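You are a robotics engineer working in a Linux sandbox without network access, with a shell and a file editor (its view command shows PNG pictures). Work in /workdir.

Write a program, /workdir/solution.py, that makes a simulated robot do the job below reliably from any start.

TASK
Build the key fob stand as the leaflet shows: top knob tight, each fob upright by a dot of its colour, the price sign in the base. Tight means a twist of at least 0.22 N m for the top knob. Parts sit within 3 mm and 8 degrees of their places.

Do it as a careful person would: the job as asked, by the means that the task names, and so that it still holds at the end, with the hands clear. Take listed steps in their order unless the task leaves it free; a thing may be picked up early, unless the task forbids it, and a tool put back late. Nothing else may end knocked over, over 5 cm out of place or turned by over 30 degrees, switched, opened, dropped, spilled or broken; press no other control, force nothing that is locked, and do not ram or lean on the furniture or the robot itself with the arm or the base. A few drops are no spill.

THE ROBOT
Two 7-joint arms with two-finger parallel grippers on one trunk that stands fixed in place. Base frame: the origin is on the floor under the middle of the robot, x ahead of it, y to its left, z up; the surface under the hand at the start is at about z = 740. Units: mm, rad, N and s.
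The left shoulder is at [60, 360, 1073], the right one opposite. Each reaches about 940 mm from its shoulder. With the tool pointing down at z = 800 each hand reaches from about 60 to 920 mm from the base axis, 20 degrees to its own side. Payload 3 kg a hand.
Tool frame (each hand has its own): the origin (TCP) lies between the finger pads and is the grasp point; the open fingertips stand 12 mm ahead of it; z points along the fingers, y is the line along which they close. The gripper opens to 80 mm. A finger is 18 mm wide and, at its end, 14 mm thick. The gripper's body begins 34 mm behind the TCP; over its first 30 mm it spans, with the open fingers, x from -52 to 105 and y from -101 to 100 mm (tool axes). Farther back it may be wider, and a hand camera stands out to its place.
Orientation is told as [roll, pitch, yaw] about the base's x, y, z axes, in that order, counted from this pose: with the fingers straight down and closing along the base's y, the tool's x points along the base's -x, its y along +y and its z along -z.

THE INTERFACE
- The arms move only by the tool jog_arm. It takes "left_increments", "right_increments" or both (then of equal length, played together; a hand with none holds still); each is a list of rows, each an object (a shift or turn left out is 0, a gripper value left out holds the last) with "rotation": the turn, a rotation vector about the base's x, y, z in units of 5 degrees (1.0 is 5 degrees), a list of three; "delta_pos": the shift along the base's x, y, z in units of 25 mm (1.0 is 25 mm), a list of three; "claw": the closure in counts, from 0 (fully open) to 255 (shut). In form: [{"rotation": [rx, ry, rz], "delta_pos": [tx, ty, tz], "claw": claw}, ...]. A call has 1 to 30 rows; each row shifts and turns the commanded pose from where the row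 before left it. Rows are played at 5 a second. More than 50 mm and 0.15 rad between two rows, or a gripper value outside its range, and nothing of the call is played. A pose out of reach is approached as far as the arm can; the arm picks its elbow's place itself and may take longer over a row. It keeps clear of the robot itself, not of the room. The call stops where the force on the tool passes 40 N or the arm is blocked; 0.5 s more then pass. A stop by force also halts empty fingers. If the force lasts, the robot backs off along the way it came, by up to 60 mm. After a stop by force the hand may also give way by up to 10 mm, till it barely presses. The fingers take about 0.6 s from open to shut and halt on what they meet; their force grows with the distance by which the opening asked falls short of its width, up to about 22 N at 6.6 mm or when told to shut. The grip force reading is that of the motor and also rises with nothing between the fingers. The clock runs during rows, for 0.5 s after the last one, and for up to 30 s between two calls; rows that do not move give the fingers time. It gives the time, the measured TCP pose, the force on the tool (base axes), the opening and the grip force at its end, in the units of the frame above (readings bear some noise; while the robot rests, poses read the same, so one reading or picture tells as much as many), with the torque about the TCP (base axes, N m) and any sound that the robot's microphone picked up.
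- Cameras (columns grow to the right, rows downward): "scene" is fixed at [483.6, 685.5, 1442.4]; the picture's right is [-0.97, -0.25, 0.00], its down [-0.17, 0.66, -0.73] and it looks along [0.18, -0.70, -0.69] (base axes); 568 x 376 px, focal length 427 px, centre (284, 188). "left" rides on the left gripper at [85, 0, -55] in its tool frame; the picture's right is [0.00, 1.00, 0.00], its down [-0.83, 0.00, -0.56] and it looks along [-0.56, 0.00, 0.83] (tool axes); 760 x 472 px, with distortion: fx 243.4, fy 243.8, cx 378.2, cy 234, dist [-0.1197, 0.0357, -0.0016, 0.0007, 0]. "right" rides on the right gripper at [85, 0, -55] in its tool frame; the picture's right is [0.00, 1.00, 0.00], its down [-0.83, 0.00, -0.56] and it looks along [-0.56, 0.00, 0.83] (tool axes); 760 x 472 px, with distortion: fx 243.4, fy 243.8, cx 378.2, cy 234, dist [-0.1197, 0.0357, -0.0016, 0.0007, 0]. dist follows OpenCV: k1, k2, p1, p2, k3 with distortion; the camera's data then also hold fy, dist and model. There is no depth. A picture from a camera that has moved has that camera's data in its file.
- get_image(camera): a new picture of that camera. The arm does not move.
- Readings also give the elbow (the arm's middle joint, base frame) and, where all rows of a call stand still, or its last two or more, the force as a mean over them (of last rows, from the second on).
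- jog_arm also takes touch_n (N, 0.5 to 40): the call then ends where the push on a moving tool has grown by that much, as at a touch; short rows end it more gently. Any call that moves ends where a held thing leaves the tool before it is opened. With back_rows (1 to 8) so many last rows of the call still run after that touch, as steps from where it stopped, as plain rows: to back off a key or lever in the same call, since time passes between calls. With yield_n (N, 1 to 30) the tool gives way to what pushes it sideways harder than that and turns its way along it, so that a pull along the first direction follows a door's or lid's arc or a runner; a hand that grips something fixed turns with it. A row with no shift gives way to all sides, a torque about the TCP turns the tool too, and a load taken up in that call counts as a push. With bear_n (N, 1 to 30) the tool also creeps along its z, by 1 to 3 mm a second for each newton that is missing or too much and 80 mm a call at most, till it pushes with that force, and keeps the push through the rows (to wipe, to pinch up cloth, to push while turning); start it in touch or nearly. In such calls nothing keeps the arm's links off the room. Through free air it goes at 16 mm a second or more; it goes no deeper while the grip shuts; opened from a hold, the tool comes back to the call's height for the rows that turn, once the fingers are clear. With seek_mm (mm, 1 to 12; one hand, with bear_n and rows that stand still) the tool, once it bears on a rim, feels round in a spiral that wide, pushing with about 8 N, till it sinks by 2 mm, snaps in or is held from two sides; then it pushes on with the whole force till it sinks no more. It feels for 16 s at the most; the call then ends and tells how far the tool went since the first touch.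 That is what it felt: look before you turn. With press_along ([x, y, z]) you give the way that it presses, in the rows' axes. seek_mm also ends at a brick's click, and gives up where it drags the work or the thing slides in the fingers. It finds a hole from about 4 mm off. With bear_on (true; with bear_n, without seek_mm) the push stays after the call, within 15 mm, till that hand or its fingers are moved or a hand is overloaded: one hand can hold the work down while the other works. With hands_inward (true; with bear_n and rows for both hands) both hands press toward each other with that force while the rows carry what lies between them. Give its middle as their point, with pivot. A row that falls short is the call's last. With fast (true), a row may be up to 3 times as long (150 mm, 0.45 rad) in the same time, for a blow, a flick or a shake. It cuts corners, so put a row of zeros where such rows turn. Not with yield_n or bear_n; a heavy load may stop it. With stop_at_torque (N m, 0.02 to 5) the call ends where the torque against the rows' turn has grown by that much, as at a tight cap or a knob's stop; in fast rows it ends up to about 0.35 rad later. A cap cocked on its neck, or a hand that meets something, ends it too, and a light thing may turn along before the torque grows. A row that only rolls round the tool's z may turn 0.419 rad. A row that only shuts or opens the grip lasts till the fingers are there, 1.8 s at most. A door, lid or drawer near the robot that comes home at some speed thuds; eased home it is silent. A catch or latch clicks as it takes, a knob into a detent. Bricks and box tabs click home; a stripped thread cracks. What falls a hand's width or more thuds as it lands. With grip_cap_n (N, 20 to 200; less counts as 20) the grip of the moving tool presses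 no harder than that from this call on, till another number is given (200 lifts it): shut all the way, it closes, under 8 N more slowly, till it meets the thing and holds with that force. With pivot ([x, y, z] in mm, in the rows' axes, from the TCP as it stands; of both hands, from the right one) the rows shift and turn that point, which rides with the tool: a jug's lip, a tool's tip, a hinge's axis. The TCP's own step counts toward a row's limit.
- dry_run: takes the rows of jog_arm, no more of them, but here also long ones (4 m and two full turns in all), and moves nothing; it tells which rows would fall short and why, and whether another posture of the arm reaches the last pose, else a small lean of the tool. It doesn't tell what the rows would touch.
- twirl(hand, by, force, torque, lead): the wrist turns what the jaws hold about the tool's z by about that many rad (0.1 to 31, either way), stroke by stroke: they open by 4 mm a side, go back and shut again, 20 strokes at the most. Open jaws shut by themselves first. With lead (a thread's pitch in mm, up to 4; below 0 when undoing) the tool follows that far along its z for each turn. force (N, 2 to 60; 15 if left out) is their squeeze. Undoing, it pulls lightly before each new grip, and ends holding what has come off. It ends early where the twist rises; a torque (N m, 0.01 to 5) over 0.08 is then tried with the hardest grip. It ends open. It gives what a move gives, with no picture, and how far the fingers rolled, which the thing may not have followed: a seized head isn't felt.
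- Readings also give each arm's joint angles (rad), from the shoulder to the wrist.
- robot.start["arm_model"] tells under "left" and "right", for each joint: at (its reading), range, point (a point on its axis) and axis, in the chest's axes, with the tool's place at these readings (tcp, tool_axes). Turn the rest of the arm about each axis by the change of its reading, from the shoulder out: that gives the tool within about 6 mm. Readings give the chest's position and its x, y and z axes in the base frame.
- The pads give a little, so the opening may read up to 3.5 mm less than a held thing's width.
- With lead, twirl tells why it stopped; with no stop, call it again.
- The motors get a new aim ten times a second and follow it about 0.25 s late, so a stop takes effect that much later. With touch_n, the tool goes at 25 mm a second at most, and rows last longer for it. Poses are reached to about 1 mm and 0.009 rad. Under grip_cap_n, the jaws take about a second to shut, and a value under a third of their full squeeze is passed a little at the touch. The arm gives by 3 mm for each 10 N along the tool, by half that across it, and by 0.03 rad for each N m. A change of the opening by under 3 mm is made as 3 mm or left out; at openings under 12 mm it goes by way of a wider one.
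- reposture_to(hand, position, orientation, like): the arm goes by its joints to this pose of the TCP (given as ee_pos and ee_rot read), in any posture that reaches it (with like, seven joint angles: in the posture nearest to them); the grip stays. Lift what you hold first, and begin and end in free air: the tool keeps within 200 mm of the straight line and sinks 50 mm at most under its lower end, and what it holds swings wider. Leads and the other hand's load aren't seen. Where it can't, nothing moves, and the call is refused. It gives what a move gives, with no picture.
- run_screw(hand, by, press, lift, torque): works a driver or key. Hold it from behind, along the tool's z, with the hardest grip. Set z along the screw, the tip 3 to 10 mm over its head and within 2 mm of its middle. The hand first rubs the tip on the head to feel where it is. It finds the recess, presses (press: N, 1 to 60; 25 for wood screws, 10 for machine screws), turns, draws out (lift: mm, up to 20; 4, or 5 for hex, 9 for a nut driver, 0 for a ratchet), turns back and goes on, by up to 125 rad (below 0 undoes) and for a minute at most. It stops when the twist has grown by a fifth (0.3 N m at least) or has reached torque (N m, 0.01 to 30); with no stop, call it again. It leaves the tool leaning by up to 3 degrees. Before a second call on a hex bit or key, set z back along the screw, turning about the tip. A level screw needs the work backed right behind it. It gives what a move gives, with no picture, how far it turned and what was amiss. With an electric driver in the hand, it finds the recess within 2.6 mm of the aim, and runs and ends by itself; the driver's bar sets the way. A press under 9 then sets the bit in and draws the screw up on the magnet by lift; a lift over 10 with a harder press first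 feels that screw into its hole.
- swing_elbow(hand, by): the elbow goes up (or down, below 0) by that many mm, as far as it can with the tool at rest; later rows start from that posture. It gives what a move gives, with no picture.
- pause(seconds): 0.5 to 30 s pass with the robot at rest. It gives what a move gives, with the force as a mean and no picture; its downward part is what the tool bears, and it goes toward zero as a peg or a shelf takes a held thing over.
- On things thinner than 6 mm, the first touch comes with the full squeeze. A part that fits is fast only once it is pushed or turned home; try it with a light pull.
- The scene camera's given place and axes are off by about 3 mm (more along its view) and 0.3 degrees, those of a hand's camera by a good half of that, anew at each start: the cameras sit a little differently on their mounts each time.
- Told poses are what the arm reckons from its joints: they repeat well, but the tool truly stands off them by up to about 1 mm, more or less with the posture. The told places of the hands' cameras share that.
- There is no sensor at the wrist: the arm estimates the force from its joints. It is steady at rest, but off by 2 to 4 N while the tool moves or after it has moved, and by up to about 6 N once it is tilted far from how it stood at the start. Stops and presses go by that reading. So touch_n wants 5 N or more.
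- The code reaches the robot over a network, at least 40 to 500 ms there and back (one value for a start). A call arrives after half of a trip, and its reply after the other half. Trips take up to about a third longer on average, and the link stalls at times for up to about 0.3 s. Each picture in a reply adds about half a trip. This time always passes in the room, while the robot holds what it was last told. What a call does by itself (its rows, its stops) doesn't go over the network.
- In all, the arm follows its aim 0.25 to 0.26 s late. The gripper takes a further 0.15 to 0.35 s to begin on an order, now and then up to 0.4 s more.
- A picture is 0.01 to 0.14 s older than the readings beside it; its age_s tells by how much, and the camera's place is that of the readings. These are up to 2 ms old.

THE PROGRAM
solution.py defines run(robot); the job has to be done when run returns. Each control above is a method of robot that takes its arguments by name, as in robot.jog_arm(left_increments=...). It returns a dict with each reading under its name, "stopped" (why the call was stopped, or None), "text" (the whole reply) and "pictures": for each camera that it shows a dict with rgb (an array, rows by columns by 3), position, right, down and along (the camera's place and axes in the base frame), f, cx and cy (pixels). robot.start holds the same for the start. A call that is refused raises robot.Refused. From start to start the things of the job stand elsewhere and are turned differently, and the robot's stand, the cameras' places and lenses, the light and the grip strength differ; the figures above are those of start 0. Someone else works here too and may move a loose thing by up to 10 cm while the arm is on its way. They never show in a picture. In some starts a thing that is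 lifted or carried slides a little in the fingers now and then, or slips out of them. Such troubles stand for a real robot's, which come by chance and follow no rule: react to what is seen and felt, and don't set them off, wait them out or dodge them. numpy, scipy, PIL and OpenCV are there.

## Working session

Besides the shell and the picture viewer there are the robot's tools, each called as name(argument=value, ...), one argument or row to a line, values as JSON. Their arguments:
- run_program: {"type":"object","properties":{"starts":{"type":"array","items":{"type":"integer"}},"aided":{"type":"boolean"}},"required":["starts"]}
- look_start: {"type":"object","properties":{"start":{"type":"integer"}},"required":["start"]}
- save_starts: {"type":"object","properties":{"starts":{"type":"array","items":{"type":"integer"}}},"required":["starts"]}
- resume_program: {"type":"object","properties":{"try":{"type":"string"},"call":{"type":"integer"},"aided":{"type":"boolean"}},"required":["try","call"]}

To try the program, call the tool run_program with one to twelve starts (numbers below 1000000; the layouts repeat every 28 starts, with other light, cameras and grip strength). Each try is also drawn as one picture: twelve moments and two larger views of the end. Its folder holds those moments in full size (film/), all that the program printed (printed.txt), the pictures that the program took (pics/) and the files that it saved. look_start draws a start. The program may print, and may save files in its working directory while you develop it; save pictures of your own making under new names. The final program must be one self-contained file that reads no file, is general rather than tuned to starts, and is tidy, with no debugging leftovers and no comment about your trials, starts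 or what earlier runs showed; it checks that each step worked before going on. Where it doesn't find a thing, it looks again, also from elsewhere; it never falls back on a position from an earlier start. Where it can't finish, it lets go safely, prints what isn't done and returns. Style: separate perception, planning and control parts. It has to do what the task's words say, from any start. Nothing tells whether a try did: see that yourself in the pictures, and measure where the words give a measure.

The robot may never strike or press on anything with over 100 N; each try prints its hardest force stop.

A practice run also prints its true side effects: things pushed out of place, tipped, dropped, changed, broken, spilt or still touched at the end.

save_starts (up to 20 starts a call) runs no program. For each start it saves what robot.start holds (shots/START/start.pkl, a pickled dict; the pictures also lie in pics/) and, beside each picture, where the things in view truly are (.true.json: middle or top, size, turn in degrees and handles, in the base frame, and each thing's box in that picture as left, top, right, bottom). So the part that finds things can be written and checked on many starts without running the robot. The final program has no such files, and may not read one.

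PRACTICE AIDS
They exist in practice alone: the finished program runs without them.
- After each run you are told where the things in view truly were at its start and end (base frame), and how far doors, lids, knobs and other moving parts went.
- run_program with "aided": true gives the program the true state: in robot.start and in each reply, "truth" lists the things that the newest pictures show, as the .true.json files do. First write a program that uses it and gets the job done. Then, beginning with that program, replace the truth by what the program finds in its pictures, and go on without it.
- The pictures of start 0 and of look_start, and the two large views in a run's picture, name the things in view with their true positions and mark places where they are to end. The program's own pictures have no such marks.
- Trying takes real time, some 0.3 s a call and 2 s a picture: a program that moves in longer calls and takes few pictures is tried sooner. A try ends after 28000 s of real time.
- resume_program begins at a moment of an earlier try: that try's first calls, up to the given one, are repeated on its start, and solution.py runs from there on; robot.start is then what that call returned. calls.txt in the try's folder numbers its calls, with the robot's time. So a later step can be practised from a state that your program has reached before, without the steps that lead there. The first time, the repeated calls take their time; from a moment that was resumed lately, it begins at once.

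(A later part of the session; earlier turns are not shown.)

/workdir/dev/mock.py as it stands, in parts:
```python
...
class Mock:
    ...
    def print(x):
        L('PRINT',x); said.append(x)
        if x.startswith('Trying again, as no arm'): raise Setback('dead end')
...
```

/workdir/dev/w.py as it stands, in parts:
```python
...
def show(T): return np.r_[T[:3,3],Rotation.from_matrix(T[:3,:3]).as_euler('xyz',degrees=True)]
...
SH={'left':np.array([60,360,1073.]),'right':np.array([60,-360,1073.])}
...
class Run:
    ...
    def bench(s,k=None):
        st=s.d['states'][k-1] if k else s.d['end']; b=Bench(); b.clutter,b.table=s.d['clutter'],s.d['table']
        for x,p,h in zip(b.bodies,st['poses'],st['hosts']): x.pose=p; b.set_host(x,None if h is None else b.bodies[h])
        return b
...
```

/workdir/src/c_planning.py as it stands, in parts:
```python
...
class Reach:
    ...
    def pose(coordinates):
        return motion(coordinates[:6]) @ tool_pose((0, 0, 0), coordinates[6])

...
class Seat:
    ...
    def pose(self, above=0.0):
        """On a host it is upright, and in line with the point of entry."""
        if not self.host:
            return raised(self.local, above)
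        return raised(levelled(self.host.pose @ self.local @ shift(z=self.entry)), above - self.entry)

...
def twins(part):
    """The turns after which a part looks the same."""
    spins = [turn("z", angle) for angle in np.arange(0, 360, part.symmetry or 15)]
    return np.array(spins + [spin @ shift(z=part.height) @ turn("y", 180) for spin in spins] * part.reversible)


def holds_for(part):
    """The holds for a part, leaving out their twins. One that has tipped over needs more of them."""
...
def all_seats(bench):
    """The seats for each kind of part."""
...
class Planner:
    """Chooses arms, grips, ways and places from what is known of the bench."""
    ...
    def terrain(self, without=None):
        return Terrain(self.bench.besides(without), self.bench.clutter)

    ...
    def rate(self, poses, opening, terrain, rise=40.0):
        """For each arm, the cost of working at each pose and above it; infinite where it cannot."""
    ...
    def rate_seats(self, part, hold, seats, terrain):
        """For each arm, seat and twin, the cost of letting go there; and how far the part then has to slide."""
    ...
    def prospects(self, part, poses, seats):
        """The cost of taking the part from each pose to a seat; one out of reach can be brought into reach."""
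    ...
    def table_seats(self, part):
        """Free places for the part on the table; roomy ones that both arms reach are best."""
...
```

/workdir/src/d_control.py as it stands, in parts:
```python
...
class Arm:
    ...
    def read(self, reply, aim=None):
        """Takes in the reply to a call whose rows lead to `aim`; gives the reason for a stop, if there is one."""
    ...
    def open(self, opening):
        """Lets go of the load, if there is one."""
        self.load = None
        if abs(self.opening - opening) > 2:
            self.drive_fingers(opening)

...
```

```bash
cd /workdir && W=190 dev/lg 022_start56 120 215 q | head -70; cat dev/t16.py
```

```text
120 jog l 5 [738.8 -59.3 963.8] [-0.1 30.1 -148.9] F [-1. 1.8 -0.3] Tz -0.18 w 45.9 q [0.579 0.834 0.098 1.169 -0.661 1.03 -1.642] 
121 jog l 27 [645.7 -0.8 1039.8] [-0.1 0.2 -31.4] F [-0.3 -1.2 -0.7] Tz 0.06 w 45.9 q [0.569 0.461 -0.023 1.506 0.012 1.178 -0.003] 
122 jog l 1 [645.9 -1. 1038.2] [0.3 -0.1 -32.] F [-0.5 0.5 0.1] Tz 0.03 w 45.9 q [0.571 0.459 -0.023 1.515 0.005 1.164 -0.009] 
123 pic 25 left
123 fit sits orange sleeve pic 25 [740.3 -59.3 896.9 0.1 0.1 -0.] d [1.19 -0.74 0.71 0.09 0.14 -0.] sup 0.82 pres 0.89
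123 = better_spot [knob] -> None
124 jog l 17 [389.7 539. 1080.3] [0.2 -0.2 -0.3] F [-0.8 0.1 0.9] Tz 0.11 w 45.9 q [0.024 -0.616 -0.473 2.576 -0.295 1.14 -0.25] 
125 rep l 0 [390.4 540.2 1080.1] [0.2 -0.2 0.2] F [-1.7 0.4 0.] Tz 0.19 w 45.9 q [-0.447 -0.545 -0.047 2.581 -0.03 1.1 -0.471] 
127 = choose -> T(right knob c0.4 pick[563.7 55.2 757. 0. 0 -0.] place[739.2 -58.6 963.1 0. 0. 1.1] drop0)
128 jog r 25 [563.6 54.4 784.5] [-0.4 0.1 -0.1] F [1.4 0.2 1.5] Tz 0.10 w 48.5 q [0.171 0.845 0.565 1.749 -0.641 0.745 1.075] 
129 pic 26 right
129 fit refine knob pic 26 [564. 54. 738.2 0 0. -0.] d [0.27 -1.22 -1.81 -0.03 0.01 -0.02] sup 0.73 pres 0.96
130 jog r 1 [563.9 53.5 784.7] [0.1 0.2 -0.1] F [1. 0.6 1.2] Tz 0.05 w 48.5 q [0.162 0.843 0.569 1.754 -0.637 0.738 1.068] 
131 jog r 6 {t9} [564. 53.4 755.3] [0.1 0.2 -0.1] F [0.5 1.9 2.1] Tz 0.06 w 48.5 q [0.19 0.899 0.534 1.73 -0.658 0.702 1.079] 
131 = feel [564. 54. 755.2 0. 0. -0.] -> 0.11
132 jog r 1 [563.9 53.5 755.1] [0.1 0.2 -0.1] F [0.5 1.9 2.] Tz 0.06 w 35.5 q [0.192 0.899 0.532 1.73 -0.66 0.7 1.08] 
133 jog r 5 [563.8 53.2 761.1] [0.1 0.2 -0.1] F [1. 2.3 -0.1] Tz -0.11 w 35.5 q [0.187 0.887 0.538 1.735 -0.653 0.707 1.077] 
134 jog r 18 [622.7 53.1 826.5] [-0.2 -0.3 0.1] F [0.5 -0.5 0.2] Tz -0.01 w 0.7 q [0.15 0.88 0.597 1.559 -0.599 0.888 0.962] STOP 6  the held thing left the tool; the commanded pose is now t
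134 PRINT Trying again, as the knob has slipped from the fingers.
134 > find knob
135 jog r 24 [389.2 -539.7 1080.2] [0.2 -0.2 0.1] F [1.2 1.5 -0.2] Tz 0.06 w 0.0 q [-0.672 -0.552 0.157 2.58 0.096 1.108 -0.583] 
137 jog l 16 [595. 65.8 910.1] [-0.2 0.2 -28.9] F [-0.4 0.5 1.6] Tz 0.04 w 45.9 q [0.106 0.422 0.417 1.976 -0.23 0.792 0.15] 
138 jog l 1 [596.5 67.8 910.2] [0.2 -0.3 -28.3] F [0. 0.6 1.7] Tz 0.08 w 45.9 q [0.108 0.419 0.412 1.979 -0.237 0.784 0.162] 
139 jog l 1 [597.4 68.2 910.2] [0.2 -0.3 -28.3] F [-0.3 1.1 2.] Tz 0.07 w 79.9 q [0.106 0.421 0.412 1.977 -0.237 0.785 0.161] 
140 pic 27 left
142 jog l 12 [596.9 37.5 910.4] [0.2 -0.1 31.4] F [-0.6 0.9 1.7] Tz 0.02 w 79.9 q [0.288 0.442 0.272 1.913 -0.166 0.81 1.196] 
143 pic 28 left
143 search knob pic 28 2 True [614.8 61.8 758.8] z [0.21, -0.97, 0.08] xz -1.00 None
145 jog l 11 [588.8 76.2 849.5] [-0.1 0.1 -28.4] F [-0.9 0.5 2.1] Tz 0.14 w 79.9 q [0.093 0.517 0.407 2.021 -0.318 0.667 0.208] 
146 pic 29 left
148 jog l 12 [589.1 46.6 849.3] [0.2 0.2 31.7] F [-1.2 2.5 1.] Tz 0.01 w 79.9 q [0.335 0.522 0.204 1.965 -0.161 0.675 1.194] 
149 pic 30 left
151 jog l 20 [613.7 92.4 849.1] [0. 0.1 -88.3] F [0. 1.2 0.3] Tz 0.07 w 79.9 q [-0.101 0.6 0.574 1.951 -0.483 0.728 -0.778] 
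152 pic 31 left
152 search knob pic 31 3 False [614.8 61.8 758.8] z [0.21, -0.97, 0.08] xz -1.00 None
154 jog l 5 [622.3 83.6 910.6] [0.1 0.1 -88.3] F [-0.8 -1.2 0.9] Tz -0.02 w 79.9 q [-0.124 0.518 0.63 1.902 -0.401 0.848 -0.826] 
155 pic 32 left
155 search knob pic 32 3 True [614.4 61.8 758.8] z [0.21, -0.97, 0.08] xz -1.00 None
157 jog l 12 [588.6 75.5 849.4] [-0.1 0.1 -28.3] F [-0.7 1. -0.8] Tz 0.06 w 79.9 q [0.075 0.52 0.424 2.019 -0.332 0.67 0.22] 
158 pic 33 left
160 jog l 12 [588.9 45. 849.] [-0.1 0. 31.7] F [-0.8 0.2 0.3] Tz 0.02 w 79.9 q [0.321 0.524 0.222 1.969 -0.176 0.667 1.206] 
161 pic 34 left
163 jog l 20 [613.5 91.7 848.7] [-0.1 0.2 -88.3] F [0.8 -0.2 0.7] Tz 0.03 w 79.9 q [-0.113 0.609 0.59 1.946 -0.499 0.737 -0.766] 
164 pic 35 left
164 search knob pic 35 3 False [614.4 61.8 758.8] z [0.21, -0.97, 0.08] xz -1.00 None
166 jog l 28 [623.8 22.5 910.] [-0.1 -0.1 91.1] F [-1.1 0.4 0.7] Tz 0.00 w 79.9 q [0.674 0.515 -0.148 1.782 0.093 0.852 2.072] 
167 pic 36 left
167 search knob pic 36 4 True [614.6 61.9 758.8] z [0.21, -0.98, 0.08] xz -1.00 None
169 jog l 20 [588.3 75.5 848.8] [0.1 -0.2 -28.5] F [-1.2 1.1 0.] Tz 0.14 w 79.9 q [0.302 0.485 0.194 2.032 -0.155 0.637 0.101] 
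170 pic 37 left
172 jog l 12 [589.9 46. 848.1] [0. 0. 31.7] F [0. -0.2 0.9] Tz 0.05 w 79.9 q [0.527 0.513 0.007 1.967 -0.005 0.661 1.091] 
173 pic 38 left
175 jog l 20 [614.7 91.5 848.2] [0. 0.3 -88.3] F [0.2 -0.5 1.8] Tz 0.08 w 79.9 q [0.091 0.552 0.372 1.957 -0.311 0.691 -0.885] 
176 pic 39 left
176 search knob pic 39 3 False [614.6 61.9 758.8] z [0.21, -0.98, 0.08] xz -1.00 None
178 jog l 13 [648.7 68.8 910.4] [0. -0.2 -148.7] F [-2.5 1.6 1.9] Tz -0.04 w 79.9 q [-0.059 0.597 0.588 1.768 -0.405 0.904 -1.888] 
179 pic 40 left
179 search knob pic 40 5 True [614.6 62. 758.] z [0.19, -0.98, 0.0] xz -1.00 None
181 jog l 21 [588.8 75.5 848.2] [-0.3 0. -28.6] F [-1.6 0.9 1.8] Tz 0.00 w 79.9 q [0.283 0.489 0.211 2.026 -0.157 0.642 0.098] 
182 pic 41 left
184 jog l 12 [589.2 46.1 848.] [0.1 0. 32.] F [-3.3 0.5 0.1] Tz 0.06 w 79.9 q [0.518 0.513 0.017 1.969 -0.014 0.661 1.103] 
185 pic 42 left
187 jog l 20 [614.3 92.6 848.3] [0.2 0.2 -88.1] F [-1.4 -0.4 0.4] Tz 0.07 w 79.9 q [0.079 0.55 0.382 1.962 -0.319 0.688 -0.876] 
188 pic 43 left
188 search knob pic 43 3 False [614.6 62. 758.] z [0.19, -0.98, 0.0] xz -1.00 None
189 jog l 16 [389.2 539.8 1080.6] [-0.1 0. 0.1] F [-0.7 0.6 1.4] Tz 0.07 w 79.9 q [-0.532 -0.545 0.03 2.58 0.019 1.107 -0.515] 
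191 jog r 21 [598.7 35.1 910.2] [-0.3 -0.2 35.9] F [0.5 1.2 0.] Tz -0.06 w 0.0 q [0.052 0.663 0.682 1.712 -0.506 0.946 0.307] 
192 jog r 1 [598.7 35. 910.4] [-0.3 -0.2 36.1] F [0.2 1. 0.3] Tz -0.09 w 79.9 q [0.052 0.663 0.682 1.712 -0.506 0.946 0.304] 
193 pic 44 right
193 search knob pic 44 6 True [614.6 62. 758.] z [0.19, -0.98, 0.0] xz -1.00 None
exec(open('/workdir/dev/w.py').read())
# t16.py run:pic:body ...
ims=[]
for a in sys.argv[1:]:
    n,k,b,*mm=a.split(':'); r=Run(n); B=r.bench(int(k)); v=r.view(int(k)); b=B.bodies[int(b)] if b.isdigit() else min([x for x in B.bodies if x.name.startswith(b)],key=lambda x:length(x.middle-v.hand.pose[:3,3]))
    ims.append(crop(v,b.middle,400,float(mm[0]) if mm else 150))
save('a.png',grid(ims,min(len(ims),3)))
```

```bash
cd /workdir && W=190 dev/lg 022_start62 474 520 q | head -50
```

```text
474 jog l 28 [569.8 159.1 967.5] [0. -0.3 -21.7] F [2. 2.1 0.2] Tz 0.02 w 49.5 q [-0.019 0.138 0.4 2.194 -0.073 0.817 0.049] 
475 pic 75 left
475 fit refine base pic 75 [672.1 121. 739.1 0.1 0. 112.4] d [0.7 1.88 -0.88 -0.08 0.12 -0.39] sup 0.81 pres 0.94
476 jog l 13 [391. 539.4 1079.9] [0.1 -0.2 -0.3] F [0.5 0.7 -0.1] Tz 0.00 w 49.5 q [-0.415 -0.543 -0.075 2.581 -0.044 1.1 -0.466] 
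478 = choose -> T(right sign c3.2 pick[830. -211. 778. 0. -22. 3.4] place[717.1 11.9 785.2 0. -22. 112.4] drop0)
479 jog r 25 [831. -210.7 806.1] [0.1 -22. 3.7] F [0.2 0.1 -1.4] Tz -0.02 w 42.3 q [0.073 0.956 0.136 1.435 -0.356 0.391 0.37] 
480 jog r 1 [830.9 -210.9 806.] [0.1 -22. 3.7] F [0. 0.1 -1.3] Tz -0.02 w 64.3 q [0.073 0.955 0.136 1.435 -0.356 0.391 0.37] 
481 pic 76 right
481 fit refine holder pic 76 [831.8 -210.3 739.4 0. 0. 3.2] d [1.77 0.77 -0.61 0. 0.04 -0.23] sup 0.83 pres 0.87
481 fit refine sign pic 76 [831.8 -210.3 743.3 0. 0. 3.2] d [-0.02 -0.02 -0.13 0 0 0.02] sup 0.73 pres 0.97
482 jog r 1 [831.6 -210.2 806.1] [0.1 -22. 3.2] F [1. 0. -2.] Tz -0.05 w 64.3 q [0.079 0.958 0.131 1.429 -0.354 0.394 0.38] 
483 jog r 6 {t9} [831.7 -209.9 777.3] [0.1 -22. 3.2] F [1.1 0.8 0.] Tz 0.02 w 64.3 q [0.089 1.019 0.117 1.395 -0.358 0.365 0.386] 
483 = feel [831.8 -210.3 777.3 0 -22. 3.2] -> 0.04
484 jog r 1 [831.7 -210. 777.4] [0.1 -22. 3.2] F [1.1 0.7 0.] Tz 0.04 w 49.5 q [0.089 1.019 0.117 1.395 -0.358 0.365 0.386] 
485 jog r 6 [831.9 -210.5 793.7] [0.1 -22. 3.2] F [-0.1 0.8 -1.2] Tz -0.19 w 49.5 q [0.084 0.984 0.124 1.414 -0.353 0.382 0.38] 
486 jog r 21 [812.9 -113.4 793.6] [-2. -14.8 34.4] F [1.8 0.9 -1.2] Tz -0.08 w 31.9 q [0.07 1.065 0.333 1.26 -0.391 0.616 -0.101] STOP 7  the held thing left the tool; the commanded pose is 
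486 PRINT Trying again, as the sign has slipped from the fingers.
486 > find sign
488 jog r 12 [782.7 -123.9 909.9] [-0.1 0. 18.1] F [0.5 -1.4 -1.5] Tz -0.27 w 0.0 q [0.113 0.883 0.312 1.178 -0.271 1.121 0.12] 
489 jog r 1 [782.8 -123.7 909.9] [-0.1 0. 18.2] F [0.4 -1.3 -1.6] Tz -0.26 w 79.8 q [0.115 0.883 0.312 1.178 -0.271 1.121 0.12] 
490 pic 77 right
492 jog r 12 [806. -143.5 910.2] [0.1 0.2 78.1] F [0.3 -0.4 -1.1] Tz -0.15 w 79.8 q [0.031 0.991 0.449 1.021 -0.4 1.21 -0.925] 
493 pic 78 right
493 search sign pic 78 2 True [807.3 -146.3 744.8] z [-0.94, -0.34, 0.02] xz -1.00 None
495 jog r 12 [778.6 -154.6 834.8] [0. 0.1 15.8] F [-0.5 -0.6 -2.1] Tz -0.13 w 79.8 q [0.077 0.939 0.286 1.278 -0.281 0.965 0.138] 
496 pic 79 right
498 jog r 12 [800.1 -175.8 835.3] [-0.1 -0.1 75.8] F [0.6 0.2 -1.5] Tz -0.18 w 79.8 q [-0.037 1.028 0.438 1.164 -0.435 1.035 -0.89] 
499 pic 80 right
501 jog r 19 [785. -126.1 835.5] [0.2 0.1 -44.1] F [1.2 -0.9 -2.7] Tz -0.22 w 79.8 q [0.239 0.974 0.11 1.18 -0.105 0.993 1.126] 
502 pic 81 right
502 search sign pic 81 3 True [807.9 -146.2 744.4] z [-0.94, -0.34, 0.05] xz -1.00 None
502 = choose -> None
502 = choose -> None
502 = stand_goal sign -> None
502 PRINT Trying again, as no arm can take the sign to its place.
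502 > find sign
504 jog r 12 [778.1 -154.9 910.] [-0.2 -0.1 15.8] F [0.9 -0.6 -1.9] Tz -0.25 w 79.8 q [0.08 0.82 0.286 1.285 -0.243 1.068 0.12] 
505 pic 82 right
507 jog r 12 [800.7 -175.4 910.4] [0.2 0. 75.8] F [0.2 -1. -0.6] Tz -0.22 w 79.8 q [-0.028 0.923 0.435 1.143 -0.375 1.154 -0.918] 
508 pic 83 right
508 search sign pic 83 2 True [807. -146.6 743.5] z [-0.94, -0.34, 0.0] xz -1.00 None
510 jog r 12 [778.3 -155.3 833.4] [0.1 0.2 16.] F [0.4 -0.2 -2.2] Tz -0.17 w 79.8 q [0.087 0.937 0.271 1.281 -0.262 0.96 0.124] 
511 pic 84 right
513 jog r 12 [799.5 -176.9 833.2] [0. -0.1 76.1] F [-0.6 -0.4 -1.3] Tz -0.20 w 79.8 q [-0.028 1.026 0.422 1.166 -0.419 1.031 -0.902] 
514 pic 85 right
516 jog r 20 [785.4 -125.2 833.8] [0. -0.2 -44.] F [1.1 -1.7 -1.4] Tz -0.22 w 79.8 q [0.251 0.977 0.094 1.176 -0.096 0.991 1.126] 
517 pic 86 right
517 search sign pic 86 3 True [808. -146.2 744.3] z [-0.94, -0.34, 0.04] xz -1.00 None
517 = choose -> None
517 = choose -> None
```

```bash
cd /workdir && python3 dev/t16.py 022_start56:26:knob:70 022_start56:29:knob:70 022_start56:30:knob:70 022_start56:31:knob:70 022_start56:36:knob:70 022_start62:79:sign:220
```

```text
(no output)
```

View /workdir/tmp/a.png

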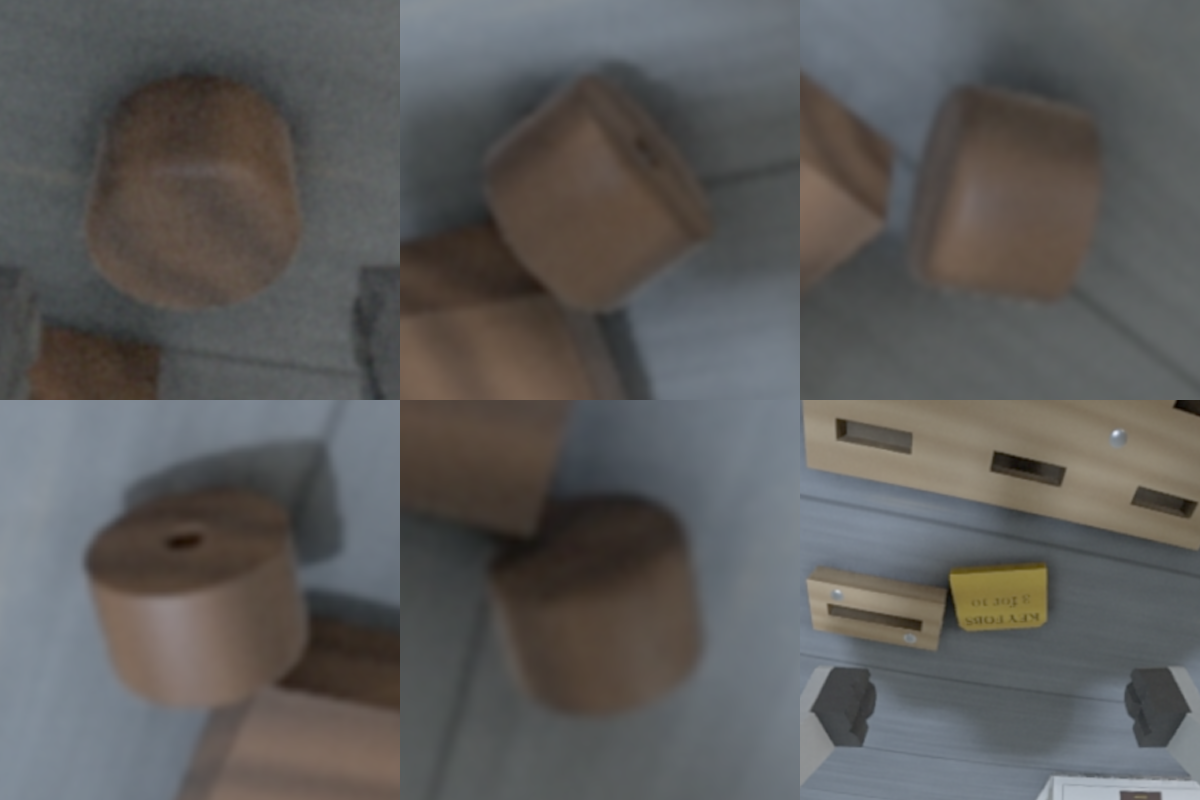

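```bash
cd /workdir && W=200 dev/lg 022_start56 194 450 q | grep -v ' jog \| pic [0-9]* \(left\|right\)$' | awk '!/= feel/ || n++<8' | cut -c1-220 | head -50; W=210 dev/lg 022_start56 308 320 q
```

```text
203 search knob pic 47 3 False [614.6 62. 758.] z [0.19, -0.98, 0.0] xz -1.00 None
207 search knob pic 48 7 True [614.5 61.8 758.] z [0.19, -0.98, 0.0] xz -1.00 None
217 search knob pic 51 3 False [614.5 61.8 758.] z [0.19, -0.98, 0.0] xz -1.00 None
219 rep l 0 [390.2 540.2 1080.] [0.2 -0.1 0.2] F [-0.4 1.6 1.8] Tz 0.13 w 79.9 q [-0.449 -0.543 -0.045 2.581 -0.028 1.101 -0.471] 
222 search knob pic 52 8 True [614.4 61.9 759.1] z [0.22, -0.97, 0.11] xz -0.99 None
232 search knob pic 55 3 True [614.2 61.7 759.] z [-0.22, 0.97, -0.11] xz -0.99 None
234 = choose -> T(left knob c4.6 pick[613.8 63.7 759.6 0. 51.3 103.] place[739.2 -57.8 960.1 0. -45. -88.9] drop0)H([-0.8 0. 14.] z[0.7 0. -0.7] w36+14)
239 fit refine knob pic 56 [617.2 50.4 760.3 180. 83.7 -77.3] d [0.26 0.34 0 0. 0. -0.26] sup 0.81 pres 0.91
241 = feel [614.1 64.1 759.6 0. 51.3 102.7] -> 0.59
245 fit refine base pic 57 [738.6 -58.1 739.3 0.2 0.4 -13.8] d [0.25 -0.5 1.12 0.01 0.17 0.07] sup 0.77 pres None
245 fit grip_seen knob pic 57 [739.6 -60.9 966.1 0.1 -0.5 -88.5] d [-0.2 -0.31 -1.95 -0.05 0.21 0.01] sup 0.82 pres 
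245 fit grip_seen knob pic 57 [739.6 -60.8 966. 0.1 -0.8 -88.5] d [-0.13 -0.33 -1.97 -0.05 0.51 0.03] sup 0.83 pres 
249 = feel [740.1 -57.7 958.1 0. -44.9 -88.8] -> 12.13
254 = feel [740.1 -58.5 958.1 0. -44.9 -88.8] -> 12.03
259 = feel [740. -56.9 958.1 0. -44.9 -88.8] -> 12.23
264 = feel [741. -57.7 958.1 0. -44.9 -88.8] -> 11.83
269 = feel [739.2 -57.7 958.1 0. -44.9 -88.8] -> 11.83
274 = feel [740.1 -59.3 958.1 0. -44.9 -88.8] -> 11.83
279 = feel [740. -56.1 958.1 0. -44.9 -88.8] -> 11.73
311 PRINT Trying again, as the knob does not go into its place.
312 PRINT Trying again, as the left arm has not got to its aim (STOP 20  the force on the tool passed its limit at 40 N (the readings are from after the stop); the commanded pose is now the measured o
313 PRINT Trying again, as the left arm has not got to its aim (STOP 3  the force on the tool passed its limit at 40 N (the readings are from after the stop); the commanded pose is now the measured on
314 PRINT Trying again, as the left arm has not got to its aim (STOP 3  the force on the tool passed its limit at 56 N (the readings are from after the stop); the commanded pose is now the measured on
315 PRINT Trying again, as the left arm has not got to its aim (STOP 3  the force on the tool passed its limit at 52 N (the readings are from after the stop); the commanded pose is now the measured on
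318 PRINT Trying again, as the left arm has not got to its aim (STOP 1  the force on the tool passed its limit at 43 N (the readings are from after the stop); the commanded pose is now the measured on
324 > find knob
326 rep l 0 [390.3 540.4 1080.3] [-0.1 -0.1 -0.2] F [-0.9 0.8 1.7] Tz -0.02 w 48.5 q [-0.45 -0.541 -0.045 2.578 -0.024 1.105 -0.482] 
332 search knob pic 59 2 True [548.6 4.2 752.] z [-0.0, 0.0, 1.0] xz 0.00 None
332 = better_spot [knob] -> None
334 rep r 0 [389.6 -539.8 1079.8] [0. 0. 0.1] F [2.6 1.7 2.1] Tz 0.08 w 79.9 q [-0.445 -0.543 -0.049 2.58 -0.028 1.103 -0.476] 
336 = choose -> T(right knob c0.4 pick[548.6 4.2 757. 0 0 15.4] place[740.1 -59.1 964.3 0. 0. 16.2] drop0)
339 fit refine knob pic 60 [549.1 4.1 740.1 0 0. 0.4] d [0.54 -0.06 0.15 -0.02 0.03 -0.] sup 0.80 pres 0.98
345 fit refine base pic 61 [737.4 -58.6 738.1 0 0.5 -13.8] d [-1.16 -0.45 -1.2 -0.19 0.13 -0.01] sup 0.86 pres 0.88
345 fit grip_seen knob pic 61 [740.3 -59.1 968.3 -0.2 0.2 1.1] d [-0.64 0.12 -1.26 0.04 -0.13 -0.] sup 0.76 pres 
345 fit grip_seen knob pic 61 [740.2 -59.2 968.3 -0.7 1.9 1.1] d [-0.61 0.13 -1.28 0.04 -1.95 -0.] sup 0.77 pres 
411 PRINT Trying again, as the knob does not go into its place.
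418 > find knob
426 search knob pic 63 2 True [550.7 4.5 752.] z [-0.0, -0.0, 1.0] xz 0.00 None
426 = better_spot [knob] -> None
429 = choose -> T(right knob c0.4 pick[550.7 4.5 757. 0 0. 148.8] place[739.4 -58.9 963.1 0. 0. 151.2] drop0)
431 fit refine knob pic 64 [549.8 4.2 740.3 0 0. -1.2] d [-0.96 -0.28 0.29 -0.01 0.02 -0.01] sup 0.73 pres 0.95
436 PRINT Trying again, as the knob has slipped from the fingers.
436 > find knob
444 search knob pic 66 2 True [585.6 76.9 752.] z [-0.0, -0.0, 1.0] xz 0.00 None
444 = better_spot [knob] -> None
446 rep l 0 [389.8 539.9 1080.2] [0.1 0.3 0.1] F [-2. -1.6 1.9] Tz -0.02 w 79.5 q [-0.445 -0.539 -0.049 2.576 -0.031 1.108 -0.471] 
448 = choose -> T(right knob c0.4 pick[585.6 76.9 757. 0 0 103.] place[739.4 -58.9 963.1 0. 0. 106.2] drop0)
308 jog l 1 [740.1 -55.2 971.6] [0.2 -44.7 -89.] F [1.2 0.4 0.2] Tz -0.32 w 34.8 q [-0.234 1.063 1.012 1.389 -0.161 0.686 -1.154] 
309 jog l 5 {t6.0} [740.2 -55.1 969.3] [0.2 -44.7 -89.] F [1.1 0.3 0.8] Tz -0.22 w 34.8 q [-0.234 1.066 1.011 1.389 -0.159 0.682 -1.155] STOP 4  touch
309 = feel [740. -55.3 958.1 0. -44.9 -88.8] -> 11.23
310 jog l 1 [740.2 -55.3 974.] [0.2 -44.7 -89.] F [1.9 0.9 0.] Tz -0.34 w 34.8 q [-0.234 1.059 1.012 1.389 -0.159 0.688 -1.152] 
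311 jog l 5 [739.8 -58.1 982.5] [-0.2 -45.3 -88.7] F [2.4 0.9 0.5] Tz -0.34 w 34.8 q [-0.234 1.056 1.023 1.382 -0.148 0.696 -1.148] 
311 PRINT Trying again, as the knob does not go into its place.
312 jog l 20 [555.8 8.7 773.1] [-0.1 -45.1 -88.6] F [0.3 0.6 0.2] Tz -0.16 w 34.8 q [-0.475 1.117 0.918 2.155 -0.206 0.045 -1.316] STOP 20  the force on the tool passed its limit at 40 N (the readings are from 
312 PRINT Trying again, as the left arm has not got to its aim (STOP 20  the force on the tool passed its limit at 40 N (the readings are from after the stop); the commanded pose is now the measured one).
313 jog l 3 [553.7 5.7 773.8] [0. -44.6 -88.8] F [2. 1.1 2.6] Tz -0.36 w 34.8 q [-0.459 1.105 0.911 2.157 -0.202 0.04 -1.307] STOP 3  the force on the tool passed its limit at 40 N (the readings are from after 
313 PRINT Trying again, as the left arm has not got to its aim (STOP 3  the force on the tool passed its limit at 40 N (the readings are from after the stop); the commanded pose is now the measured one).
314 jog l 3 [552.1 1.5 773.1] [0.5 -43.4 -89.3] F [3.4 -0.2 5.7] Tz -0.47 w 34.8 q [-0.428 1.082 0.894 2.155 -0.197 0.035 -1.292] STOP 3  the force on the tool passed its limit at 56 N (the readings are from af
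314 PRINT Trying again, as the left arm has not got to its aim (STOP 3  the force on the tool passed its limit at 56 N (the readings are from after the stop); the commanded pose is now the measured one).
315 jog l 3 [551.5 2.2 770.5] [0.4 -43.1 -89.5] F [2.5 3.2 2.] Tz -0.36 w 34.8 q [-0.424 1.084 0.89 2.154 -0.199 0.037 -1.293] STOP 3  the force on the tool passed its limit at 52 N (the readings are from after
315 PRINT Trying again, as the left arm has not got to its aim (STOP 3  the force on the tool passed its limit at 52 N (the readings are from after the stop); the commanded pose is now the measured one).
316 jog l 3 [550.1 0.2 771.1] [0.7 -43.4 -89.7] F [2.2 -1.9 3.1] Tz -0.34 w 34.8 q [-0.422 1.086 0.89 2.155 -0.201 0.028 -1.293] 
317 jog l 1 [550.2 1.1 769.6] [0.3 -42.8 -89.2] F [2.9 -0.1 2.9] Tz -0.29 w 34.8 q [-0.414 1.077 0.883 2.154 -0.195 0.031 -1.283] 
318 jog l 1 [550.1 2. 770.2] [0.4 -42. -89.4] F [1.7 -1.3 4.9] Tz -0.33 w 34.8 q [-0.403 1.061 0.876 2.157 -0.194 0.035 -1.278] STOP 1  the force on the tool passed its limit at 43 N (the readings are from afte
318 PRINT Trying again, as the left arm has not got to its aim (STOP 1  the force on the tool passed its limit at 43 N (the readings are from after the stop); the commanded pose is now the measured one).
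319 jog l 3 [550. 1. 768.7] [0.3 -42.8 -89.1] F [2. -1.6 6.8] Tz -0.36 w 34.8 q [-0.414 1.079 0.881 2.154 -0.197 0.028 -1.285] 
320 jog l 1 [549.9 1. 768.3] [0.1 -42.4 -89.] F [0.9 1.3 -0.4] Tz -0.05 w 34.8 q [-0.407 1.073 0.878 2.154 -0.194 0.033 -1.279] 
```

```bash
cd /workdir && cat dev/w.py; cat dev/mock.py
```

```text
import sys,pickle,json,glob,time,numpy as np,cv2
np.set_printoptions(precision=2,suppress=True,linewidth=200)
for _f in sorted(glob.glob('/workdir/src/*.py')): exec(compile(open(_f).read(),_f,'exec'),globals())
def save(n,rgb): cv2.imwrite('/workdir/tmp/'+n,np.ascontiguousarray(np.asarray(rgb)[...,::-1]))
def gam(im,g=0.7): return (255*(np.clip(im,0,255)/255.)**g).astype(np.uint8)
M3={'left':[-1.84,.76,-4.37,-2.02,.5,.54],'right':[-1.11,1.66,4.73,.04,.29,-2.67]}
def tool(l):
    T=np.eye(4); T[:3,:3]=l['R']; T[:3,3]=l['p']; return T
def view3(l,tone=(4.6,-.06,-.1)):
    v=View(l['pic'],make_hand(l['w'],tool(l)),np.zeros(3),np.array(tone,np.float32)); m=np.array(M3[l['side']])
    v.origin=v.origin+v.axes.T@m[:3]; v.axes=Rotation.from_rotvec(m[3:]/1000).as_matrix().T@v.axes; return v
def overlay(v,bodies,others=(),z=3,size=None,allv=False):
    if allv: P=np.vstack([apply(b.pose,s.edges(1.5,apply(inverse(b.pose),v.origin))[0]) for b in bodies for s in b.solids])
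    else: P=visible_edges(v,bodies,Scene(list(bodies)+[o for o in others if o not in bodies]+[v.hand]))[0]
    uv=v.project(P); uv=uv[v.shows(uv)]
    c=(uv.min(0)+uv.max(0))/2 if len(uv) else np.array([380,236.])
    if size: z=min(8,size/(np.ptp(uv,axis=0).max()+20)) if len(uv) else 1; w=h=size
    else: w,h=(int(k*z) for k in v.rgb.shape[1::-1]); c=np.array(v.rgb.shape[1::-1])/2
    A=np.array([[z,0,w/2-z*c[0]],[0,z,h/2-z*c[1]]])
    im=gam(cv2.warpAffine(v.rgb,A,(w,h),flags=cv2.INTER_CUBIC),0.6)
    for p in uv*z+A[:,2]: cv2.circle(im,(int(round(p[0])),int(round(p[1]))),1,(255,255,0),-1)
    return im
def grid(ims,n):
    ims=list(ims)+[np.zeros_like(ims[0])]*(-len(ims)%n)
    return np.vstack([np.hstack(ims[k:k+n]) for k in range(0,len(ims),n)])
def truth(layout):
    T={}
    for c in ('scene','left','right'):
        for t in json.load(open(f'/workdir/shots/{layout%28}/pics/000_{c}.true.json'))['things']:
            l=T.setdefault(t['name'],[])
            if not any(np.allclose(t['centre'],o['centre'],atol=2) for o in l): l.append(t)
    return T
def at(x,y,yaw=0,z=740): return shift(x,y,z)@turn('z',yaw)
def show(T): return np.r_[T[:3,3],Rotation.from_matrix(T[:3,:3]).as_euler('xyz',degrees=True)]
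def survey(s):
    S=pickle.load(open(f'/workdir/data/survey{s}.pkl','rb')); st=pickle.load(open(f'/workdir/shots/{s%28}/start.pkl','rb')); V=[]
    for side in ('left','right'):
        c=Camera(st['pictures'][side],tool(dict(p=st[side+'_ee_pos'],R=Rotation.from_euler('xyz',st[side+'_ee_rot']).as_matrix()@np.diag([-1.,1,-1]))))
        sh=[(l['pic'],l['w']) for l in S if l['side']==side]; c.calibrate(sh); V+=[c.view(*x) for x in sh]
    return V
def kit(): return [make_base(),make_rack(),make_tier('large tier',190),make_tier('small tier',112),make_holder(),make_sleeve('orange sleeve','orange',44),make_sleeve('long sleeve','walnut',54),make_sleeve('short sleeve','walnut',20),make_knob()]
def render(v,bodies):
    px=np.stack(np.meshgrid(np.arange(760),np.arange(472)),-1)
    flat=cv2.undistortPointsIter(((px-v.centre)/v.focal).reshape(-1,1,2),np.eye(3),v.distortion,None,None,(3,30,1e-7))
    d,c=Scene(bodies).cast(v.origin,unit(np.c_[flat[:,0],np.ones(len(flat))])@v.axes); return d.reshape(472,760),c.reshape(472,760)
def world(s):
    P=pickle.load(open(f'/workdir/data/poses{s}.pkl','rb')); K=kit()
    for b in K: b.move_to(P[b.name])
    return K
SH={'left':np.array([60,360,1073.]),'right':np.array([60,-360,1073.])}
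def ang(T): return Rotation.from_matrix((T@TOOL_DOWN)[:3,:3]).as_euler('xyz',degrees=True).round().astype(int)[1:]
def desc(t): return f"{t.side[0]} c{t.cost:.1f} {ang(t.pick_pose())}>{ang(t.place_pose(0))[1]} d{t.drop:.0f}"
class Run:
    def __init__(s,name):
        s.dir=sorted(glob.glob(f'/workdir/runs/*{name}'))[-1]; s.d=pickle.load(open(s.dir+'/states.pkl','rb'))
        s.files=[f for f in sorted(glob.glob(s.dir+'/pics/*.png')) if not f.split('/')[-1].startswith('000')]
        s.files=s.files[len(s.files)-len(s.d['states']):]
    def view(s,k):
        st=s.d['states'][k-1]; pic=dict(st['cam'],rgb=cv2.imread(s.files[k-1])[...,::-1]); c=Camera.__new__(Camera)
        c.to_tool,c.mount_error,c.table_tone=s.d['end']['cams'][st['side']]; return c.view(pic,st['arms'][st['side']][1])
    def bench(s,k=None):
        st=s.d['states'][k-1] if k else s.d['end']; b=Bench(); b.clutter,b.table=s.d['clutter'],s.d['table']
        for x,p,h in zip(b.bodies,st['poses'],st['hosts']): x.pose=p; b.set_host(x,None if h is None else b.bodies[h])
        return b
def crop(v,P,size=300,mm=130):
    c=v.project(np.array(P,float)); z=size/(mm*v.focal[0]/length(np.array(P)-v.origin)); A=np.array([[z,0,size/2-z*c[0]],[0,z,size/2-z*c[1]]])
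    return gam(cv2.warpAffine(v.rgb,A,(size,size),flags=cv2.INTER_CUBIC),0.6)
"""mock.py LAYOUTS [slip probability] [seed]: kinematic stand-in for the robot; the belief is the truth."""
import os,sys
exec(open('/workdir/dev/w.py').read())
from functools import partial
def layout(n):
    if n<12:
        d=pickle.load(open(f'/workdir/data/bench{28+n}.pkl','rb')); b=Bench()
        for x,p in zip(b.bodies,d[0]): x.pose=p
        b.clutter,b.table=d[1],d[2]; return b
    for d in sorted(glob.glob('/workdir/runs/*/states.pkl')):
        name=d.split('/')[-2]
        if int(name.split('start')[1])%28==n and name>'015':
            r=Run(name)
            if len(r.d['states'])>9: return r.bench(9)
class Mock:
    class Refused(Exception): pass
    def __init__(s,n,p,seed):
        s.start=pickle.load(open(f'/workdir/shots/{n}/start.pkl','rb')); s.p=p; s.rng=np.random.default_rng(seed*100+n); s.t=0
        s.pose={k:tool_pose(s.start[k+'_ee_pos']) for k in SH}; s.w={k:80. for k in SH}; s.fuse=None; s.hits=[]; s.fallen={}; s.turns=0
    def reply(s,stopped=None):
        d=dict(stopped=stopped,text='',t=s.t)
        for k,T in s.pose.items():
            d.update({k+'_ee_pos':T[:3,3],k+'_ee_rot':Rotation.from_matrix((T@TOOL_DOWN)[:3,:3]).as_euler('xyz'),k+'_width':s.w[k],k+'_wrist_torque':[0,0,s.turns*.05],k+'_contact_force':[0,0,0],k+'_joint angles':[0]*7})
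        return d
    def inside(s,P,bodies):
        out=[]
        for b in bodies:
            if length(P-b.middle).min()>200: continue
            sc=Scene([b]); l=np.abs(np.einsum('sji,spj->spi',sc.axes,P[None]-sc.centres[:,None])); l[sc.round,:,:2]=length(l[sc.round,:,:2])[...,None]
            if (l<sc.half[:,None]-.3).all(2).any(): out.append(b.name)
        return out+['table']*int(P[:,2].min()<TABLE_Z-.3)
    def land(s,b,bench):
        x,y=b.middle[:2]; h=b.surface(8)[:,2].min()-TABLE_Z; T=Terrain(bench.besides(b),bench.clutter)
        for k in range(500):
            att=turn('z',s.rng.uniform(0,360))
            if b.flat or 'sleeve' in b.name and h>50 and s.rng.random()<.7: att=att@turn('y',90)@turn('z',90*(b.flat and s.rng.random()<.1))
            t=replace(b,pose=shift(*(np.r_[x,y]+s.rng.normal(0,20+k/5,2)))@att@shift(z=-b.height/2)); P=t.surface(6); H=T.depth(P[:,None]*(1,1,0),0)
            if np.ptp(H)<1 and H.max()<770 and cv2.pointPolygonTest(bench.table,tuple(t.middle[:2]),True)>-15: return raised(t.pose,H.max()-P[:,2].min())
    def jog_arm(s,**k):
        side='left' if 'left_increments' in k else 'right'; job=_S['job']; arm=job.arms[side]; bench=job.bench
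        s.turns=s.turns+1 if 'bear_n' in k else 0
        for row in k[side+'_increments']:
            d,r=np.array(row['delta_pos'])*25,np.array(row['rotation'])*5; s.t+=.2
            if length(d)>50 or length(r)>8.59: raise s.Refused('row too long %s %s'%(d,r))
            T=s.pose[side]; T=shift(*T[:3,3]+d)@motion(np.r_[0,0,0,r])@shift(*-T[:3,3])@T
            fam=arm.load.family() if arm.load else []
            rest=[replace(b,pose=s.fallen[b]) if b in s.fallen else b for b in bench.bodies if b not in fam]
            if 'claw' in row:
                s.w[side]=80*(1-row['claw']/255); s.fuse=None
                if row['claw']==255:
                    P=apply(inverse(T),np.vstack([b.surface(1.5) for b in rest if length(b.middle-T[:3,3])<130])); P=P[(np.abs(P-(0,0,1))<(9,40,11)).all(1)]
                    s.w[side]=np.ptp(P[:,1])-.5 if len(P) else 0.
                    if s.rng.random()<s.p: s.fuse=s.rng.integers(6,30)
            elif 'bear_n' not in k:
                hit=s.inside(apply(T,hand_points(round(s.w[side]+1),6)),rest)
                if hit and 'touch_n' in k: s.pose[side]=raised(T,length(d)/2); return s.reply("touch; row's line "+str(hit))
                if arm.load and 'touch_n' not in k and length(d[:2])>2.5: hit+=['load:'+n for n in s.inside(apply(T@inverse(arm.pose),np.vstack([b.surface(6) for b in fam])),rest)]
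                if hit: s.hits.append((_S['n'],hit[0]))
            s.pose[side]=T
            if s.fuse is not None and arm.load and 'touch_n' not in k:
                s.fuse-=1
                if s.fuse<=0:
                    b=arm.load; b.move_to(T@inverse(arm.grip)); s.fuse=None; s.w[side]=0.
                    s.fallen[b]=raised(b.pose,TABLE_Z-b.pose[2,3]) if b is bench.base else s.land(b,bench); return s.reply('left the tool')
        return s.reply()
    def dry_run(s,**k): return dict(text='ok')
    def twirl(s,**k): return s.reply('torque')
    def reposture_to(s,hand,position,**k): s.pose[hand]=tool_pose(position); return s.reply()
os.makedirs('/workdir/runs_mock',exist_ok=True); os.chdir('/workdir/runs_mock')
def fake_survey(self):
    b=layout(N)
    for x,y in zip(self.bench.bodies,b.bodies): x.pose=y.pose
    self.bench.clutter,self.bench.table=b.clutter,b.table
def fake_search(self,body,views,*a):
    if body.flat and .3<abs(body.pose[2,0])<.45: M.fallen[body]=M.land(body,self)
    if body in M.fallen:
        pose=M.fallen.pop(body)
        if body in self.parts: pose,host=self.resting(body,righted(body,pose),0); self.set_host(body,host)
        body.move_to(pose)
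    return True
Job.survey=fake_survey; Bench.search=fake_search; Arm.look=lambda s:None; Bench.refine=lambda *a:True; Bench.sits=lambda *a:True; Bench.grip_seen=lambda s,p,v,g:g
Bench.missing=lambda *a:[]
exec(open('/workdir/dev/trace.py').read())
if __name__=='__main__':
  for N in eval('np.r_[%s]'%sys.argv[1]):
    if layout(N) is None: continue
    M=Mock(N,float(sys.argv[2]) if len(sys.argv)>2 else 0,int(sys.argv[3]) if len(sys.argv)>3 else 0)
    os.makedirs(f'/workdir/runs/mock{N}',exist_ok=True); _log=open(f'/workdir/runs/mock{N}/log.txt','w'); _S.update(n=0,depth=0); said=[]; t0=time.time()
    def print(x):
        L('PRINT',x); said.append(x)
        if x.startswith('Trying again, as no arm'): raise Setback('dead end')
    try: _run(_Spy(M))
    except Exception: builtins.print(traceback.format_exc()[-600:])
    b=_S['job'].bench; pickle.dump(dict(states=[],clutter=b.clutter,table=b.table,end=_state()),open(f'/workdir/runs/mock{N}/states.pkl','wb'))
    txt=open(_log.name).read()
    builtins.print(N,'%.0fs'%(time.time()-t0),'slips',txt.count('has slipped'),'relays',txt.count(' relay'),'stand',txt.count('> shift_stand'),'hits',sorted(set(M.hits))[:5],[x[:70] for x in dict.fromkeys(said) if 'slipped' not in x and 'is built' not in x],flush=True)
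```

```bash
cd /workdir && cat > tmp/t1.py <<'EOF'
exec(open('/workdir/dev/w.py').read())
r=Run('022_start62'); B=r.bench(82); P=Planner(B,SH); s=B.sign; seats=all_seats(B)['sign']
print(show(s.pose),show(B.holder.pose),show(B.rack.pose),show(B.base.pose))
T=P.terrain(s)
for h in holds_for(s):
    c=P.rate(s.pose@twins(s)@h.pose,h.opening,T); pl,_=P.rate_seats(s,h,seats,T)
    if np.isfinite(list(c.values())).any() or h.final: print(h.pose[:3,3],h.pose[:3,2],h.width,h.room,h.final,h.shallow,c['left'],c['right'],'|',pl['left'][0],pl['right'][0])
st=P.table_seats(s); pr=P.prospects(s,[x.pose() for x in st],seats); print(len(st),np.sort(pr)[:10])
EOF
python3 tmp/t1.py; python3 dev/t16.py 022_start62:76:sign:110 022_start60:73:sign:110 022_start60:7:sign:110 022_start62:80:sign:110 022_start62:81:sign:110 022_start62:77:sign:110
```

```text
[ 826.68 -139.47  743.52    0.96   87.39 -159.4 ] [ 831.8  -210.27  739.39    0.01    0.04    3.21] [ 673.05 -159.25  738.61    0.08   -0.41    3.05] [672.11 120.96 739.12   0.14   0.03 112.37]
[ 0.  0. 34.] [ 0.41  0.   -0.91] 50 14.0 True False [inf inf] [inf inf] | [inf inf] [1.98  inf]
[ 0.  0. 34.] [ 0.37  0.   -0.93] 50 14.0 True False [inf inf] [inf inf] | [inf inf] [2.11  inf]
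[ 0.  0. 34.] [ 0.45  0.   -0.89] 50 14.0 True False [inf inf] [inf inf] | [inf inf] [0.7 inf]
[ 0.  0. 34.] [ 0.31  0.   -0.95] 50 14.0 True False [inf inf] [inf inf] | [inf inf] [3.2 inf]
[ 0.  0. 34.] [ 0.71  0.   -0.71] 50 14.0 True False [inf inf] [inf inf] | [inf inf] [inf inf]
[-11.61   0.    38.  ] [ 0.64  0.   -0.77] 50 14.0 True True [inf inf] [inf inf] | [inf inf] [2.18  inf]
[-11.61   0.    38.  ] [ 0.64  0.   -0.77] 50 6 True True [inf inf] [inf inf] | [inf inf] [2.18  inf]
[-11.85   0.    38.  ] [ 0.71  0.   -0.71] 50 14.0 True True [inf inf] [inf inf] | [inf inf] [7.46  inf]
[-11.85   0.    38.  ] [ 0.71  0.   -0.71] 50 6 True True [inf inf] [inf inf] | [inf inf] [7.46  inf]
[-10.79   0.    38.  ] [ 0.5   0.   -0.87] 50 14.0 True True [inf inf] [inf inf] | [inf inf] [0.7 inf]
[-10.79   0.    38.  ] [ 0.5   0.   -0.87] 50 6 True True [inf inf] [inf inf] | [inf inf] [0.7 inf]
[ 0.  0. 34.] [ 0.57  0.   -0.82] 50 14.0 True False [inf inf] [inf inf] | [inf inf] [0.7 inf]
432 [ 5.49  5.88  6.08  6.55  6.87  7.6   9.67  9.7  10.13 11.36]
```

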